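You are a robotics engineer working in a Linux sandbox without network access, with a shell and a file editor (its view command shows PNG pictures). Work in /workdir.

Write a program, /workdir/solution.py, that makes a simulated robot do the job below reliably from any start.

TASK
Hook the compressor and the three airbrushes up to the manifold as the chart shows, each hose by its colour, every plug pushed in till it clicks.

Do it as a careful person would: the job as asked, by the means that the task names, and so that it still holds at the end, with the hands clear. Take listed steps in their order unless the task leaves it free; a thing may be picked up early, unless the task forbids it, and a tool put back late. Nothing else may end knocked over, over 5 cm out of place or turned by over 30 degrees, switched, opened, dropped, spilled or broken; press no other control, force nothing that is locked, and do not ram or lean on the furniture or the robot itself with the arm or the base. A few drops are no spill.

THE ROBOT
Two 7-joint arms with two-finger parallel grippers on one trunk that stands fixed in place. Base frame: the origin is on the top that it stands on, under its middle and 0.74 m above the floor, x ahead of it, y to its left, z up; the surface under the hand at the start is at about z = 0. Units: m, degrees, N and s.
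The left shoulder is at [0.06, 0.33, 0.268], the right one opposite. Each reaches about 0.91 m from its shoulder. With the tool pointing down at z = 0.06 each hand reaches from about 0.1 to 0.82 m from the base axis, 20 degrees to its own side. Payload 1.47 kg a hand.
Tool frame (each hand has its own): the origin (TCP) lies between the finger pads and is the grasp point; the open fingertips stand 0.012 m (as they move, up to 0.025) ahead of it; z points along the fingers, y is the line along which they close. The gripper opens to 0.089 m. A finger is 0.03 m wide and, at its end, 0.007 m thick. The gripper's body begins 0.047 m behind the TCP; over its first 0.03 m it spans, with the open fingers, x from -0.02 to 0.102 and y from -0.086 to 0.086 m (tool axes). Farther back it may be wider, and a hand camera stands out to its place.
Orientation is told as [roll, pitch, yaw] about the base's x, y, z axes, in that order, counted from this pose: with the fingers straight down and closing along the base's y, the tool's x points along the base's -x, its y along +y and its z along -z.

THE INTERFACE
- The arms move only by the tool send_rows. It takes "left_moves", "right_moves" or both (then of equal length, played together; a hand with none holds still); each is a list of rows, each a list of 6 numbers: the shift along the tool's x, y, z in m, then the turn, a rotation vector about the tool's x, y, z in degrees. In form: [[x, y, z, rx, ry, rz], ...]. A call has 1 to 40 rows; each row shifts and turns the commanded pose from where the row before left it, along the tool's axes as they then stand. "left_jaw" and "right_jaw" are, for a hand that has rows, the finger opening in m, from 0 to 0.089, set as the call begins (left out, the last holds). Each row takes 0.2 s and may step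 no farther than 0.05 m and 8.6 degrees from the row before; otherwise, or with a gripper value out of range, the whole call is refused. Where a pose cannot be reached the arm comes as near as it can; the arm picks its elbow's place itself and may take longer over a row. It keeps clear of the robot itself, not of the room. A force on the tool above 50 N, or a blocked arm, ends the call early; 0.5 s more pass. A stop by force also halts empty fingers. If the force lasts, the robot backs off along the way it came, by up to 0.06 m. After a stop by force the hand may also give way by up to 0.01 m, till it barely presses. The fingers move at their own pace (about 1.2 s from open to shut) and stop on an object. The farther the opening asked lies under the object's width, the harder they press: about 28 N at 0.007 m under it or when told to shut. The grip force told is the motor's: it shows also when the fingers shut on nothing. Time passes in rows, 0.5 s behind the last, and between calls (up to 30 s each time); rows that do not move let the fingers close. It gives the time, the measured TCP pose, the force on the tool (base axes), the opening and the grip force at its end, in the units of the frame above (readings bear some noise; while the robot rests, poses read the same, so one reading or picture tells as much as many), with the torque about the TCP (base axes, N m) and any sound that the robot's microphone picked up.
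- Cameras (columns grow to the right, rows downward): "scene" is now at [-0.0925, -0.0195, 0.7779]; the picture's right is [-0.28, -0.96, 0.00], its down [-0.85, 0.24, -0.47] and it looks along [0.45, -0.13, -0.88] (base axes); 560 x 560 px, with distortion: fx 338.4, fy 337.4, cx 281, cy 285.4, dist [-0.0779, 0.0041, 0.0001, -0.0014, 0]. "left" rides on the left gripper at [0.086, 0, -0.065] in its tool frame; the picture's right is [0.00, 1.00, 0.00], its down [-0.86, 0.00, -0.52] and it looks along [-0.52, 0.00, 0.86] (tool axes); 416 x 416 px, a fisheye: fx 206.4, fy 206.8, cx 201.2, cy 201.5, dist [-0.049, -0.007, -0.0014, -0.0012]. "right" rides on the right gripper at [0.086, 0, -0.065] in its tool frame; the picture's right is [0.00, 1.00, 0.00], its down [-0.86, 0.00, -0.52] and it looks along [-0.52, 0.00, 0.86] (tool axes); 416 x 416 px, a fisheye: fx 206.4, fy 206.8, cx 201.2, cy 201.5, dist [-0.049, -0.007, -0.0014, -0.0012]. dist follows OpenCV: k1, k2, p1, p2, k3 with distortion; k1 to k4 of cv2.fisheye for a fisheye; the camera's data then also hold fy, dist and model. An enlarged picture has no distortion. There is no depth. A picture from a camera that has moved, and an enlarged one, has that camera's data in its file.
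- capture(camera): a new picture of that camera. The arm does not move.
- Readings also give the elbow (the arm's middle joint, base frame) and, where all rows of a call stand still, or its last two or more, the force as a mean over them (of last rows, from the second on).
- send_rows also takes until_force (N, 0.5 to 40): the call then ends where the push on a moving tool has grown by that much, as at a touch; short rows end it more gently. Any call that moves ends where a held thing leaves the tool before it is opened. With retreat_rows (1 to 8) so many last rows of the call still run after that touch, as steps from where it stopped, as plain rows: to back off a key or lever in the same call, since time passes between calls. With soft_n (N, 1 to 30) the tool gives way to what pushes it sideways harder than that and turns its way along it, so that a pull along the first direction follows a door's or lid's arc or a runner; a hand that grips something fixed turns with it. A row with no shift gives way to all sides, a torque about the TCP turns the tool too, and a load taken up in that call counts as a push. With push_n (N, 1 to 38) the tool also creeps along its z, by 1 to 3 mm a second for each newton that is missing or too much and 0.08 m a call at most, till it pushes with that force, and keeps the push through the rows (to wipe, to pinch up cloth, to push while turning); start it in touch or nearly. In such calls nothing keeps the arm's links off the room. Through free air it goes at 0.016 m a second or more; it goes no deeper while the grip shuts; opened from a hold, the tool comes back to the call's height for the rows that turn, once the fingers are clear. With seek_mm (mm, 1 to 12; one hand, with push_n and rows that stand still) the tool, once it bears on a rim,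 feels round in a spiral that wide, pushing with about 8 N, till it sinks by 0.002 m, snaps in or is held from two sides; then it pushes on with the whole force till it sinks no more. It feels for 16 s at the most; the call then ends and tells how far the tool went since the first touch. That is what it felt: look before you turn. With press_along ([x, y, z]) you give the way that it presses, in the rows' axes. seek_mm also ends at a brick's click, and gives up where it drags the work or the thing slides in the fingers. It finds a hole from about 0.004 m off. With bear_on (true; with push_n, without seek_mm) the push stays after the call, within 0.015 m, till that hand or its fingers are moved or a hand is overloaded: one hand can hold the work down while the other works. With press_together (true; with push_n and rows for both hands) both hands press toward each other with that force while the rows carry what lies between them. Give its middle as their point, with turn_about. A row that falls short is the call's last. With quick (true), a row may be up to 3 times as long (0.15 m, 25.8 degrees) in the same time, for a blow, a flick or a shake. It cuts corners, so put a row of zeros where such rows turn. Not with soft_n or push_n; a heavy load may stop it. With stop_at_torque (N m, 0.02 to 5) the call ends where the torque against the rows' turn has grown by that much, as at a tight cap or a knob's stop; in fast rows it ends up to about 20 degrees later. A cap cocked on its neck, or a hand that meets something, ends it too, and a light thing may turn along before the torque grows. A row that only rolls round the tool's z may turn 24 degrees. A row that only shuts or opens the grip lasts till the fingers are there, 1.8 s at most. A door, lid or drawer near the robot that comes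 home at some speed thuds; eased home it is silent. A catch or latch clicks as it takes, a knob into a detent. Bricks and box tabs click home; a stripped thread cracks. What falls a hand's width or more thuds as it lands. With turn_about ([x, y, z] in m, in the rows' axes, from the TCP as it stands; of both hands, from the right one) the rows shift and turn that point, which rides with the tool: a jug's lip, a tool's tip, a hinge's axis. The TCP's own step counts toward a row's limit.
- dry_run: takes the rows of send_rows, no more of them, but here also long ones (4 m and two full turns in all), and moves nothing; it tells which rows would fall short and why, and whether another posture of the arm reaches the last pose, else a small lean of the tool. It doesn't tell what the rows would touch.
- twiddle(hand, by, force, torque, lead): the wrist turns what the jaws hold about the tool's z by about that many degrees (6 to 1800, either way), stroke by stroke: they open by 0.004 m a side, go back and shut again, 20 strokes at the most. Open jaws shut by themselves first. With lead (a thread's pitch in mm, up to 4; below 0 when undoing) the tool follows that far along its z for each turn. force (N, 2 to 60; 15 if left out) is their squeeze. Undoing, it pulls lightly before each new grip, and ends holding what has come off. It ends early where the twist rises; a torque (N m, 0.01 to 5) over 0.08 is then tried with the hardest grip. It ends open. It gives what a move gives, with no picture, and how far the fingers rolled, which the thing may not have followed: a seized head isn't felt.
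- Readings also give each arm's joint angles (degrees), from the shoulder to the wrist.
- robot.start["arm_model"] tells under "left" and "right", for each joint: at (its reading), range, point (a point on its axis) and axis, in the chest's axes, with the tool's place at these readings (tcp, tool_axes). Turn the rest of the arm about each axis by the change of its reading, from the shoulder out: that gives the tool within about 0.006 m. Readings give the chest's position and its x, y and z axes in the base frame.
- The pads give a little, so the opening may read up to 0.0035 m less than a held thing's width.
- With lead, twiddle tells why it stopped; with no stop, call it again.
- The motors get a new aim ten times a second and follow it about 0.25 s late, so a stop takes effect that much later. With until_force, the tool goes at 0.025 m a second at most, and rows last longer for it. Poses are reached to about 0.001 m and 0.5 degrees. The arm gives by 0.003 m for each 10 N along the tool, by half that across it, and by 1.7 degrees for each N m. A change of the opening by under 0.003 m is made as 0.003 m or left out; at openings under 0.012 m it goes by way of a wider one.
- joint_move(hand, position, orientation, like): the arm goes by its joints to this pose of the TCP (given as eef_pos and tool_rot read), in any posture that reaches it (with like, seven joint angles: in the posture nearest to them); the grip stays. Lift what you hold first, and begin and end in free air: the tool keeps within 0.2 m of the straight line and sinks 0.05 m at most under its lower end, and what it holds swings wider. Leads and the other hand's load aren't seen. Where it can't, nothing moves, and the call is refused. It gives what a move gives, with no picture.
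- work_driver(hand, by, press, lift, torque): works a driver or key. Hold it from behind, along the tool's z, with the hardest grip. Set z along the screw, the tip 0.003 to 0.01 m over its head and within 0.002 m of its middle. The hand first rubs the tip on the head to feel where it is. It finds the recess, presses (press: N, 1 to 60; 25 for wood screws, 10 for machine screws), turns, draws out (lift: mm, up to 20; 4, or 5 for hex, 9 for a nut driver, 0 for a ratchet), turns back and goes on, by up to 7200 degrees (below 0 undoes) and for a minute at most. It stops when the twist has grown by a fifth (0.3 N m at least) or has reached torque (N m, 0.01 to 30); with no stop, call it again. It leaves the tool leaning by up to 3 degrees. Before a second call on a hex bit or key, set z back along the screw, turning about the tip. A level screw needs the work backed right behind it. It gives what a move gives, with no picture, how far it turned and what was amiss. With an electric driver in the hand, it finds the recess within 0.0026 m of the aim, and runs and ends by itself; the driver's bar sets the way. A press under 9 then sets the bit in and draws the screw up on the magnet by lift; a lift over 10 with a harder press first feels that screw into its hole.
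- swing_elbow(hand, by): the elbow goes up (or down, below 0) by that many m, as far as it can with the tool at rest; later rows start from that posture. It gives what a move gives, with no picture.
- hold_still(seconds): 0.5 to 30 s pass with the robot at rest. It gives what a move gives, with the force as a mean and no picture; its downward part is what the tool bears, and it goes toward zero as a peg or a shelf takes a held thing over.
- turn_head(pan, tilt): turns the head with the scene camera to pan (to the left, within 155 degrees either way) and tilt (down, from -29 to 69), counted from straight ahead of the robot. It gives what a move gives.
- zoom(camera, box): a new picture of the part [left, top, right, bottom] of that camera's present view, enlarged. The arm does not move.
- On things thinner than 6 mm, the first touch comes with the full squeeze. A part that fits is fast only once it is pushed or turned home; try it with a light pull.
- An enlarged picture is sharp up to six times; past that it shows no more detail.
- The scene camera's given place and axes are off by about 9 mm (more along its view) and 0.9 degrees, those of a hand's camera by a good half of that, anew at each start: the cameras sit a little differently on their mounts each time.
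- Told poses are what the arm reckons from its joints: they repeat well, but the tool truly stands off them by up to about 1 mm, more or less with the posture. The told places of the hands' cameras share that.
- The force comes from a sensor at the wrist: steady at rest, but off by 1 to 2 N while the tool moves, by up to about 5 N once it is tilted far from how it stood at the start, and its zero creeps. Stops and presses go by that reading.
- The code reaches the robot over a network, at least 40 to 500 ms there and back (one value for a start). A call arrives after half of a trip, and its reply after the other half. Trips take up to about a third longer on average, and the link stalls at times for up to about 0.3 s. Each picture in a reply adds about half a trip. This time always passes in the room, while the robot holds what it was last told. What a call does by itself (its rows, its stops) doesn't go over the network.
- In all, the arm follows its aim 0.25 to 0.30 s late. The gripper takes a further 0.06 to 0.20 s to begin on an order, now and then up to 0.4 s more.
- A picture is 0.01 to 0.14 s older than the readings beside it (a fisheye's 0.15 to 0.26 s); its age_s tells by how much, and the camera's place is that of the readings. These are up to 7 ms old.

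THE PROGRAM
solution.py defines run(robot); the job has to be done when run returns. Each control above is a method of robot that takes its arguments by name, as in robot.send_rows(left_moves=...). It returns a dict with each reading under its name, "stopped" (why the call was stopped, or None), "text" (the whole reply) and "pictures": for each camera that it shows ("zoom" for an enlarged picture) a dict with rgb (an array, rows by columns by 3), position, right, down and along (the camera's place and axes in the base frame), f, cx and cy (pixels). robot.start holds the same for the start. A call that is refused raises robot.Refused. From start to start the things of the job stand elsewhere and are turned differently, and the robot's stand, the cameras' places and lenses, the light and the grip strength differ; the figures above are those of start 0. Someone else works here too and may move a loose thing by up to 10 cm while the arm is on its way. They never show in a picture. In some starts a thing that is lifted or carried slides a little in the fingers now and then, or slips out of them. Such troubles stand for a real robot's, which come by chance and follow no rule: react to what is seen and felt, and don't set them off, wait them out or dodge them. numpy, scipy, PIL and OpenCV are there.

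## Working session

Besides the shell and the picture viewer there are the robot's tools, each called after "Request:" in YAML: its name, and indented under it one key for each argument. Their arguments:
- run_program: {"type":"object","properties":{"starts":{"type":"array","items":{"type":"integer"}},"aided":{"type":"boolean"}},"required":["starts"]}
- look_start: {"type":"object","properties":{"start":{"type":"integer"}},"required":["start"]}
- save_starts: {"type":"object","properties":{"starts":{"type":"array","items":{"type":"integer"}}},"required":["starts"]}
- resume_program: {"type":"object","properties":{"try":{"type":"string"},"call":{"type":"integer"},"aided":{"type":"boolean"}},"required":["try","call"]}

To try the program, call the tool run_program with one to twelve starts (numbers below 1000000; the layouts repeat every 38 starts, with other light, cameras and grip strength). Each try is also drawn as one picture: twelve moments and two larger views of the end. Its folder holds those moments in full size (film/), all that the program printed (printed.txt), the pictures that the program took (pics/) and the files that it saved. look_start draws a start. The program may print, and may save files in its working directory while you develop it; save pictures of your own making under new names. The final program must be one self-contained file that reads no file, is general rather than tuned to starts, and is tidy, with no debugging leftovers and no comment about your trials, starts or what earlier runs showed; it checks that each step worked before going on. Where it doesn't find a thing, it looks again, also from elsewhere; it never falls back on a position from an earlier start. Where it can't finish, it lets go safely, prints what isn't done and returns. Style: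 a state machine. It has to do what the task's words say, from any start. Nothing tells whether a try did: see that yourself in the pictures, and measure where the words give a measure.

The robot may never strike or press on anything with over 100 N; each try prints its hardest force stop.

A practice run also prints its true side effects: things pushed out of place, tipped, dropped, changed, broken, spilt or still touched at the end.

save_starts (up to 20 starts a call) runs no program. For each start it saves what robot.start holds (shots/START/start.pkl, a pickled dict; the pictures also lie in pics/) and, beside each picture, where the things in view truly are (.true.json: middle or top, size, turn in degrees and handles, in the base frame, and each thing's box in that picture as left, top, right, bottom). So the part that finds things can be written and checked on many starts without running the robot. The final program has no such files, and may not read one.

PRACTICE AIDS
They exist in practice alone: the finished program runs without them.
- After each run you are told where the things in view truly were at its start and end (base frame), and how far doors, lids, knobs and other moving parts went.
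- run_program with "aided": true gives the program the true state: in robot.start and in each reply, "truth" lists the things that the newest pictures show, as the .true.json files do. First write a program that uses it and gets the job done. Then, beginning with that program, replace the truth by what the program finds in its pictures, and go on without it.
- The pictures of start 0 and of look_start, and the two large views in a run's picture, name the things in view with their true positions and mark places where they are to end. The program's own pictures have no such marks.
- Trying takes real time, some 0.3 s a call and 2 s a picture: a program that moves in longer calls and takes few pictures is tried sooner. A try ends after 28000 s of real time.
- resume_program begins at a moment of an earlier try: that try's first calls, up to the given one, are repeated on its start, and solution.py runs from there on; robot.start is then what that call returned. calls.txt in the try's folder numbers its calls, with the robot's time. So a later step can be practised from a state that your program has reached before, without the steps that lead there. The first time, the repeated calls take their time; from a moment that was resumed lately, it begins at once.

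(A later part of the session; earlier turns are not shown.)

```bash
cd /workdir && ls -la . src dev runs | head -80 && cat src/a_geometry.py && cat dev/collect2.py && cat dev/util.py && nproc && free -g
```

```text
.:
total 52
drwxr-xr-x  9 agent agent  4096 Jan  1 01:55 .
drwxr-xr-x 22 root  root   4096 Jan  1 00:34 ..
drwxr-xr-x  2 agent agent  4096 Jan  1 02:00 dev
drwxr-xr-x  2 agent agent  4096 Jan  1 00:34 pics
drwxr-xr-x 13 agent agent  4096 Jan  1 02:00 runs
drwxr-xr-x 22 agent agent  4096 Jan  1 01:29 shots
-rw-r--r--  1 agent agent 15438 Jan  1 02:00 solution.py
drwxr-xr-x  2 agent agent  4096 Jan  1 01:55 src
drwxr-xr-x  3 agent agent  4096 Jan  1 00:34 start0
drwxr-xr-x  2 agent agent  4096 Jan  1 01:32 v

dev:
total 68
drwxr-xr-x 2 agent agent 4096 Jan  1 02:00 .
drwxr-xr-x 9 agent agent 4096 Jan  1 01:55 ..
-rw-r--r-- 1 agent agent 4470 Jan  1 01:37 base.py
-rw-r--r-- 1 agent agent 5450 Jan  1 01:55 collect1.py
-rw-r--r-- 1 agent agent 5804 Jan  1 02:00 collect2.py
-rw-r--r-- 1 agent agent 2012 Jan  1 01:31 explore1.py
-rw-r--r-- 1 agent agent 2096 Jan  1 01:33 explore2.py
-rw-r--r-- 1 agent agent 2056 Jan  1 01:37 explore3.py
-rw-r--r-- 1 agent agent 2754 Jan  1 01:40 explore4.py
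-rw-r--r-- 1 agent agent 2441 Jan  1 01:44 explore5.py
-rw-r--r-- 1 agent agent 1201 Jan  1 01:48 explore6.py
-rw-r--r-- 1 agent agent 2009 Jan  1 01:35 fit1.py
-rw-r--r-- 1 agent agent 1159 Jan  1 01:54 kin0.py
-rw-r--r-- 1 agent agent  693 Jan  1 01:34 util.py

runs:
total 52
drwxr-xr-x 13 agent agent 4096 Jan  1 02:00 .
drwxr-xr-x  9 agent agent 4096 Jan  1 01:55 ..
drwxr-xr-x  3 agent agent 4096 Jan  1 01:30 002_start1
drwxr-xr-x  4 agent agent 4096 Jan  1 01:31 003_start0
drwxr-xr-x  4 agent agent 4096 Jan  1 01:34 004_start0
drwxr-xr-x  4 agent agent 4096 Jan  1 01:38 005_start0
drwxr-xr-x  4 agent agent 4096 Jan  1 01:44 006_start0
drwxr-xr-x  4 agent agent 4096 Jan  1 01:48 007_start0
drwxr-xr-x  4 agent agent 4096 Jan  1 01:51 008_start0
drwxr-xr-x  4 agent agent 4096 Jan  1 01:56 009_start18
drwxr-xr-x  4 agent agent 4096 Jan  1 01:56 009_start4
drwxr-xr-x  4 agent agent 4096 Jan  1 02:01 010_start0
drwxr-xr-x  4 agent agent 4096 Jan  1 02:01 010_start12

src:
total 20
drwxr-xr-x 2 agent agent 4096 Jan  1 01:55 .
drwxr-xr-x 9 agent agent 4096 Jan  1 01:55 ..
-rw-r--r-- 1 agent agent 9634 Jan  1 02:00 a_geometry.py
"""Hooks a compressor and three airbrushes up to a manifold, as the chart on the bench shows."""
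import copy
import math

import cv2
import numpy as np
from scipy import ndimage
from scipy.optimize import least_squares
from scipy.spatial.transform import Rotation

HANDS = ("left", "right")
UP = np.array([0.0, 0.0, 1.0])
TOOL_DOWN = np.diag([-1.0, 1.0, -1.0])


# ---------------------------------------------------------------- geometry

def unit(v):
    v = np.asarray(v, float)
    return v / np.linalg.norm(v, axis=-1, keepdims=True)


def heading(yaw):
    return np.array([math.cos(math.radians(yaw)), math.sin(math.radians(yaw)), 0.0])


def yaw_of(v):
    return math.degrees(math.atan2(v[1], v[0]))


def wrap(angle, middle=0.0):
    return (angle - middle + 180.0) % 360.0 - 180.0 + middle


def turn(vector):
    """Matrix of a rotation vector given in radians."""
    return cv2.Rodrigues(np.asarray(vector, float))[0]


def tool_axes(roll=0.0, pitch=0.0, yaw=0.0):
    return Rotation.from_euler("xyz", [roll, pitch, yaw], degrees=True).as_matrix() @ TOOL_DOWN


def tool_angles(axes):
    return Rotation.from_matrix(axes @ TOOL_DOWN).as_euler("xyz", degrees=True)


class View:
    """A picture with the camera that took it."""

    def __init__(self, picture):
        self.rgb = picture.get("rgb")
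        self.place = np.array(picture["position"], float)
        u, _, vt = np.linalg.svd(np.array([picture["right"], picture["down"], picture["along"]], float).T)
        self.axes = u @ vt
        self.focal = np.array([picture["f"], picture.get("fy", picture["f"])], float)
        self.centre = np.array([picture["cx"], picture["cy"]], float)
        self.model = picture.get("model")
        self.dist = np.array(picture.get("dist", ()), float)

    def moved(self, rotation, shift):
        """The same picture, with the camera carried by x -> rotation x + shift."""
        other = copy.copy(self)
        other.place = rotation @ self.place + shift
        other.axes = rotation @ self.axes
        return other

    def project(self, points):
        c = (np.asarray(points, float) - self.place) @ self.axes
        if self.model == "fisheye":
            r = np.hypot(c[..., 0], c[..., 1]) + 1e-12
            t = np.arctan2(r, c[..., 2])
            gain = t * np.polyval(np.r_[self.dist[::-1], 1.0], t * t) / r
            return c[..., :2] * gain[..., None] * self.focal + self.centre
        x, y = (c[..., i] / np.maximum(c[..., 2], 1e-4) for i in (0, 1))
        if self.dist.size:
            k1, k2, p1, p2, k3 = self.dist
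            r2 = np.minimum(x * x + y * y, 3.0)
            gain = 1 + r2 * (k1 + r2 * (k2 + r2 * k3))
            x, y = (x * gain + 2 * p1 * x * y + p2 * (r2 + 2 * x * x),
                    y * gain + p1 * (r2 + 2 * y * y) + 2 * p2 * x * y)
        return np.stack([x, y], -1) * self.focal + self.centre

    def rays(self, pixels):
        pixels = np.asarray(pixels, float)
        flat = ((pixels - self.centre) / self.focal).reshape(-1, 1, 2)
        if self.model == "fisheye":
            flat = cv2.fisheye.undistortPoints(flat, np.eye(3), self.dist)
        elif self.dist.size:
            flat = cv2.undistortPoints(flat, np.eye(3), self.dist)
        rays = unit(np.c_[flat.reshape(-1, 2), np.ones(len(flat))]) @ self.axes.T
        return rays.reshape(pixels.shape[:-1] + (3,))

    def at_height(self, pixels, z):
        rays = self.rays(pixels)
        return self.place + rays * ((z - self.place[2]) / rays[..., 2])[..., None]

    def scale(self, point):
        """Pixels to the metre at that point."""
        return self.focal[0] / max((np.asarray(point) - self.place) @ self.axes[:, 2], 1e-3)


class Chain:
    """Kinematics of one arm."""

    def __init__(self, model, chest):
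        self.zero = np.radians(model["at"])
        self.limits = np.array(model["range"], float)
        self.points = np.array(model["point"]) + chest
        self.axes = unit(model["axis"])
        self.tcp = np.array(model["tcp"]) + chest
        self.tool = np.array(model["tool_axes"]).T
        self.side = np.sign(self.points[0, 1])
        self.shoulder = self.points[1]

    def frames(self, joints):
        """Point and axis of each joint, and the tool's place and axes."""
        rotation, shift = np.eye(3), np.zeros(3)
        points, axes = np.empty((7, 3)), np.empty((7, 3))
        for i, angle in enumerate(np.radians(joints) - self.zero):
            points[i] = rotation @ self.points[i] + shift
            axes[i] = rotation @ self.axes[i]
            rotation = rotation @ turn(self.axes[i] * angle)
            shift = points[i] - rotation @ self.points[i]
        return points, axes, rotation @ self.tcp + shift, rotation @ self.tool

    def solve(self, place, axes, seed, held):
        """Joint angles near the seed that reach the pose while one joint is held, or None."""
        joints = np.array(seed, float)
        free = [i for i in range(7) if i != held]
        for _ in range(25):
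            points, spins, tcp, tool = self.frames(joints)
            error = np.r_[place - tcp, 0.2 * cv2.Rodrigues(axes @ tool.T)[0].ravel()]
            if np.linalg.norm(error) < 5e-4:
                return joints
            jacobian = np.c_[np.cross(spins, tcp - points), 0.2 * spins].T[:, free]
            step = np.degrees(jacobian.T @ np.linalg.solve(jacobian @ jacobian.T + 1e-4 * np.eye(6), error))
            joints[free] += step * min(1.0, 25.0 / max(np.abs(step).max(), 1e-9))
        return None

    def postures(self, place, yaw, axes):
        """Postures that reach a pose, from the one with the elbow on top outward, each with its swing.

        The last joint counts the whole turn that the yaw tells, so it may lie beyond its range.
        """
        bearing = yaw_of(place - 0.25 * axes[:, 2] - self.shoulder)
        seed = [-self.side * bearing, 10.0, 0.0, 125.0, 0.0, 45.0, -180.0 + self.side * (yaw - bearing)]
        first = self.solve(place, axes, seed, 2)
        if first is None:
            return []
        found = [(0.0, first)]
        for way in (-1, 1):
            joints = first
            for swing in range(10, 70, 10):
                joints = self.solve(place, axes, joints + np.eye(7)[6] * 10 * way, 6)
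                if joints is None:
                    break
                found.append((swing, joints))
        return found

    def slack(self, joints):
        """Degrees left to the nearest joint limit."""
        return float(np.minimum(joints - self.limits[:, 0], self.limits[:, 1] - joints).min())

    def balls(self, joints):
        """Spheres (x, y, z, radius) that hold the arm from its shoulder to its flange."""
        points, axes, tcp, tool = self.frames(joints)
        shoulder, elbow, wrist, flange = points[1], points[3], points[4], points[6]
        balls = []
        for share, bulge in ((0.0, 0.075), (0.3, 0.07), (0.6, 0.02), (0.85, 0.0)):
            middle = shoulder + share * (points[2] - shoulder)
            balls += [np.r_[middle + sign * bulge * axes[1], 0.055] for sign in (-1, 1)]
        for share, bulge in ((0.0, 0.085), (0.2, 0.08), (0.4, 0.04), (0.6, 0.0), (0.8, 0.02), (1.0, 0.03)):
            middle = elbow + share * (wrist - elbow)
            spin = axes[3] if share < 0.5 else axes[5]
            balls += [np.r_[middle + sign * bulge * spin, 0.055] for sign in (-1, 1)]
        balls += [np.r_[flange - back * tool[:, 2], 0.05] for back in (0.0, 0.05, 0.1)]
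        return np.array(balls)


def tip_reach(opening):
    """How far the fingertips stand ahead of the TCP."""
    return math.sqrt(0.055 ** 2 - (opening / 2 - 0.009) ** 2) - 0.030


def gripper_balls(place, axes, opening):
    """Spheres (x, y, z, radius) that hold the gripper and its camera."""
    half, tip = opening / 2, tip_reach(opening)
    finger = [(x, half + 0.0035, tip - back, 0.0035) for x in (-0.0115, 0.0, 0.0115) for back in (0.0035, 0.015)]
    finger += [(x, half + out, tip - back, radius) for x in (-0.009, 0.009)
               for out, back, radius in ((0.007, 0.027, 0.007), (0.007, 0.038, 0.007),
                                         (0.016, 0.05, 0.009), (0.026, 0.061, 0.009))]
    finger += [(0.0, 0.036, -0.062, 0.02), (0.0, 0.02, -0.1, 0.036)]
    body = [(0.0, 0.0, -0.067, 0.022), (0.0, 0.0, -0.14, 0.042),
            (0.086, 0.0, -0.068, 0.022), (0.073, 0.0, -0.1, 0.018), (0.055, 0.0, -0.135, 0.018)]
    balls = np.array(finger + [(x, -y, z, r) for x, y, z, r in finger] + body)
    return np.c_[balls[:, :3] @ axes.T + place, balls[:, 3]]


class Box:
    """An upright box, given by its spans in a frame that is turned about the vertical."""

    def __init__(self, origin, yaw, along, across, height):
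        self.origin = np.array([origin[0], origin[1], 0.0])
        self.axes = np.array([heading(yaw), heading(yaw + 90), UP]).T
        self.low, self.high = np.array([along, across, height], float).T

    def gap(self, balls):
        local = (balls[:, :3] - self.origin) @ self.axes
        out = np.maximum(self.low - local, local - self.high)
        return float((np.linalg.norm(np.maximum(out, 0), axis=1) + np.minimum(out.max(1), 0) - balls[:, 3]).min())

    def corners(self):
        picks = np.array([(i, j, k) for i in (0, 1) for j in (0, 1) for k in (0, 1)])
        return np.where(picks, self.high, self.low) @ self.axes.T + self.origin


def least_gap(boxes, balls):
    return min((box.gap(balls) for box in boxes), default=1.0)


def gap_between(balls, others):
    apart = np.linalg.norm(balls[:, None, :3] - others[None, :, :3], axis=2)
    return float((apart - balls[:, None, 3] - others[None, :, 3]).min())

import pickle
class Bot:
    def __init__(s, robot):
        s.robot = robot; s.last = robot.start
        s.chain = {h: Chain(robot.start['arm_model'][h], np.array(robot.start['chest position'])) for h in HANDS}
        s.mount = {}
        for h in HANDS:
            p, R = s.pose(h); s.mount[h] = View(robot.start['pictures'][h]).moved(R.T, -R.T @ p)
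    def pose(s, h): return np.array(s.last[h + '_eef_pos']), tool_axes(*s.last[h + '_tool_rot'])
    def rows(s, h, way, step=0.045, spin=8.0):
        p, R = s.pose(h); out = []
        for q, S in way:
            q = np.array(q, float); rv = Rotation.from_matrix(R.T @ S).as_rotvec(degrees=True)
            n = max(1, math.ceil(np.linalg.norm(q - p) / step), math.ceil(np.linalg.norm(rv) / spin))
            d = (q - p) / n; dR = turn(np.radians(rv / n))
            for i in range(n):
                out.append([float(x) for x in list(R.T @ d) + list(rv / n)]); R = R @ dR
            p = q
        return out
    def go(s, ways, jaw=None, step=0.045, hold=0, **kw):
        rows = {h: s.rows(h, w, step) for h, w in ways.items()}
        n = max(len(r) for r in rows.values()) + hold
        a = {h + '_moves': r + [[0.0] * 6] * (n - len(r)) for h, r in rows.items()}
        if jaw is not None: a.update({h + '_jaw': jaw for h in ways})
        s.last = s.robot.send_rows(**a, **kw)
        for h in ways:
            q = s.last[h + '_joint angles']; b = s.chain[h].balls(q)
            print(h, np.round(ways[h][-1][0], 3), 'err %.4f' % np.linalg.norm(s.pose(h)[0] - ways[h][-1][0]), s.last[h + '_tool_rot'], q, 'ymax %.3f' % (b[:, 1] + b[:, 3]).max(), s.last['stopped'] or '')
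    def zoom(s, cam, view, pts, pad=0):
        uv = view.project(np.array(pts)); lo, hi = uv.min(0) - pad, uv.max(0) + pad
        c = (lo + hi) / 2; r = (hi - lo).max() / 2; n = view.rgb.shape[0]
        c = np.clip(c, r, n - r)
        z = s.robot.zoom(camera=cam, box=[int(c[0] - r), int(c[1] - r), int(c[0] + r), int(c[1] + r)])
        o = dict(z['pictures']['zoom'], truth=z.get('truth'), cam=cam)
        if cam != 'scene': o.update(pos=s.last[cam + '_eef_pos'], rot=s.last[cam + '_tool_rot'], width=s.last[cam + '_width'])
        return o
    def hz(s, h, X, pad):
        p, R = s.pose(h); return s.zoom(h, s.mount[h].moved(R, p), [X], pad)


def jm(A, h, p, ang, wall=0.54):
    p = np.array(p, float); R = tool_axes(*ang); ch = A.chain[h]
    best = None
    for sw, q in ch.postures(p, ang[2], R):
        b = ch.balls(q); cl = wall - (b[:, 1] + b[:, 3]).max()
        cost = sw + 4 * max(0, 20 - ch.slack(q)) + 2000 * max(0, 0.06 - cl)
        if ch.slack(q) > 3 and (best is None or cost < best[0]): best = (cost, q)
    if best is None: print('no posture', h, p, ang); return False
    t = A.last['clock']
    try:
        A.last = A.robot.joint_move(hand=h, position=[float(x) for x in p], orientation=[float(x) for x in tool_angles(R)], like=[float(x) for x in best[1]])
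    except A.robot.Refused as e:
        print('refused', h, p, ang, e); return False
    q = np.array(A.last[h + '_joint angles'])
    print('jm', h, p.round(3), ang, 'dt %.1f' % (A.last['clock'] - t), 'err %.4f' % np.linalg.norm(A.pose(h)[0] - p), 'dq %.1f' % np.abs(q - best[1]).max(), q, A.last['stopped'] or '')
    return True

def run(robot):
    A = Bot(robot); P = {}
    jm(A, 'left', (0.40, 0.31, 0.27), (0, 0, 80)); jm(A, 'right', (0.34, -0.52, 0.28), (0, 0, -90))
    A.last = robot.send_rows(left_moves=[[0] * 6] * 2, right_moves=[[0] * 6] * 2, left_jaw=0.03, right_jaw=0.03)
    A.last = robot.turn_head(pan=-8, tilt=58)
    r = robot.capture(camera='scene'); P['scene'] = dict(r['pictures']['scene'], truth=r['truth']); V = View(P['scene'])
    T = r['truth']
    B = np.array([t['centre'] for t in T if t['name'] == 'blue airbrush'][0])
    C = [t for t in T if 'compr' in t['name']][0]
    P['B'] = B; P['C'] = C
    P['L'] = A.zoom('scene', V, [(0.12, 0.48, 0), (0.12, -0.1, 0), (0.7, 0.45, 0), (0.7, -0.1, 0.1)])
    P['R'] = A.zoom('scene', V, [(0.12, -0.66, 0), (0.12, -0.05, 0), (0.62, -0.66, 0), (0.6, -0.05, 0.2)])
    P['chart'] = A.zoom('scene', V, [B + (0.1, -0.15, 0.05), B + (0.1, 0.42, 0.05)])
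    P['man'] = A.zoom('scene', V, [B + (-0.05, 0.16, -0.05), B + (-0.05, 0.44, -0.05)])
    P['ab'] = A.zoom('scene', V, [B + (-0.02, -0.14, 0), B + (-0.02, 0.14, 0)])
    P['comp'] = A.zoom('scene', V, [np.array(C['centre']) + (0, -0.15, 0), np.array(C['centre']) + (0, 0.15, 0)])
    P['parkright'] = A.hz('right', (0.24, -0.52, 0), 95)
    P['parkleft'] = A.hz('left', (0.27, 0.3, 0), 95)
    jm(A, 'left', (0.35, 0.15, 0.2), (0, 0, 80)); jm(A, 'right', (0.33, -0.37, 0.22), (0, 0, -90))
    for h in HANDS:
        p, R = A.pose(h); P['fing' + h] = A.hz(h, p + R @ [0, 0, 0.008], 62)
    def look(h, name, S, ang, dist=0.2, pad=35):
        R = tool_axes(*ang); p = S - R @ (np.array([0.086, 0, -0.065]) + dist * unit([-0.45, 0, 0.89]))
        if jm(A, h, p, ang): P[name] = dict(A.hz(h, S, pad), S=S)
    S = np.array([B[0] - 0.043, B[1] + 0.33, 0.055])
    for i, ang in enumerate([(0, -10, 45), (0, -35, 10), (0, -10, -15)]): look('left', 'sleft%d' % i, S, ang)
    jm(A, 'left', (0.35, 0.15, 0.2), (0, 0, 50)); jm(A, 'left', (0.40, 0.31, 0.27), (0, 0, 80))
    S = B + (-0.043, 0, -0.01)
    jm(A, 'right', (0.32, -0.33, 0.22), (0, 0, -45))
    look('right', 'sright3', S, (0, -20, -15))
    S = np.array([B[0] - 0.043, B[1] + 0.27, 0.055])
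    for i, ang in enumerate([(0, -10, -45), (0, -35, -10), (0, -10, 15)]): look('right', 'sright%d' % i, S, ang)
    yaw = C['yaw'] + 90; S = np.array(C['centre']) - 0.095 * heading(yaw); S[2] = 0.055
    if jm(A, 'right', S - 0.11 * heading(yaw) + (0, 0, 0.14), (15, -15, yaw)):
        P['scomp'] = dict(A.hz('right', S + 0.02 * heading(yaw), 55), S=S)
    pickle.dump(P, open('P.pkl', 'wb'))
import cv2, numpy as np
def sheet(ims, path, cols=4, size=None, labels=None, bgr=False):
    out=[]
    for i,im in enumerate(ims):
        im=np.ascontiguousarray(im if bgr else im[:,:,::-1])
        if size: im=cv2.resize(im,size if isinstance(size,tuple) else (size,size),interpolation=cv2.INTER_AREA if im.shape[1]>(size[0] if isinstance(size,tuple) else size) else cv2.INTER_CUBIC)
        if labels: cv2.putText(im,str(labels[i]),(4,16),0,0.5,(0,0,0),3); cv2.putText(im,str(labels[i]),(4,16),0,0.5,(0,255,255),1)
        out.append(im)
    while len(out)%cols: out.append(np.zeros_like(out[0]))
    cv2.imwrite(path,np.vstack([np.hstack(out[i:i+cols]) for i in range(0,len(out),cols)]))
2
               total        used        free      shared  buff/cache   available
Mem:               3           0           3           0           0           3
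Swap:              0           0           0
```

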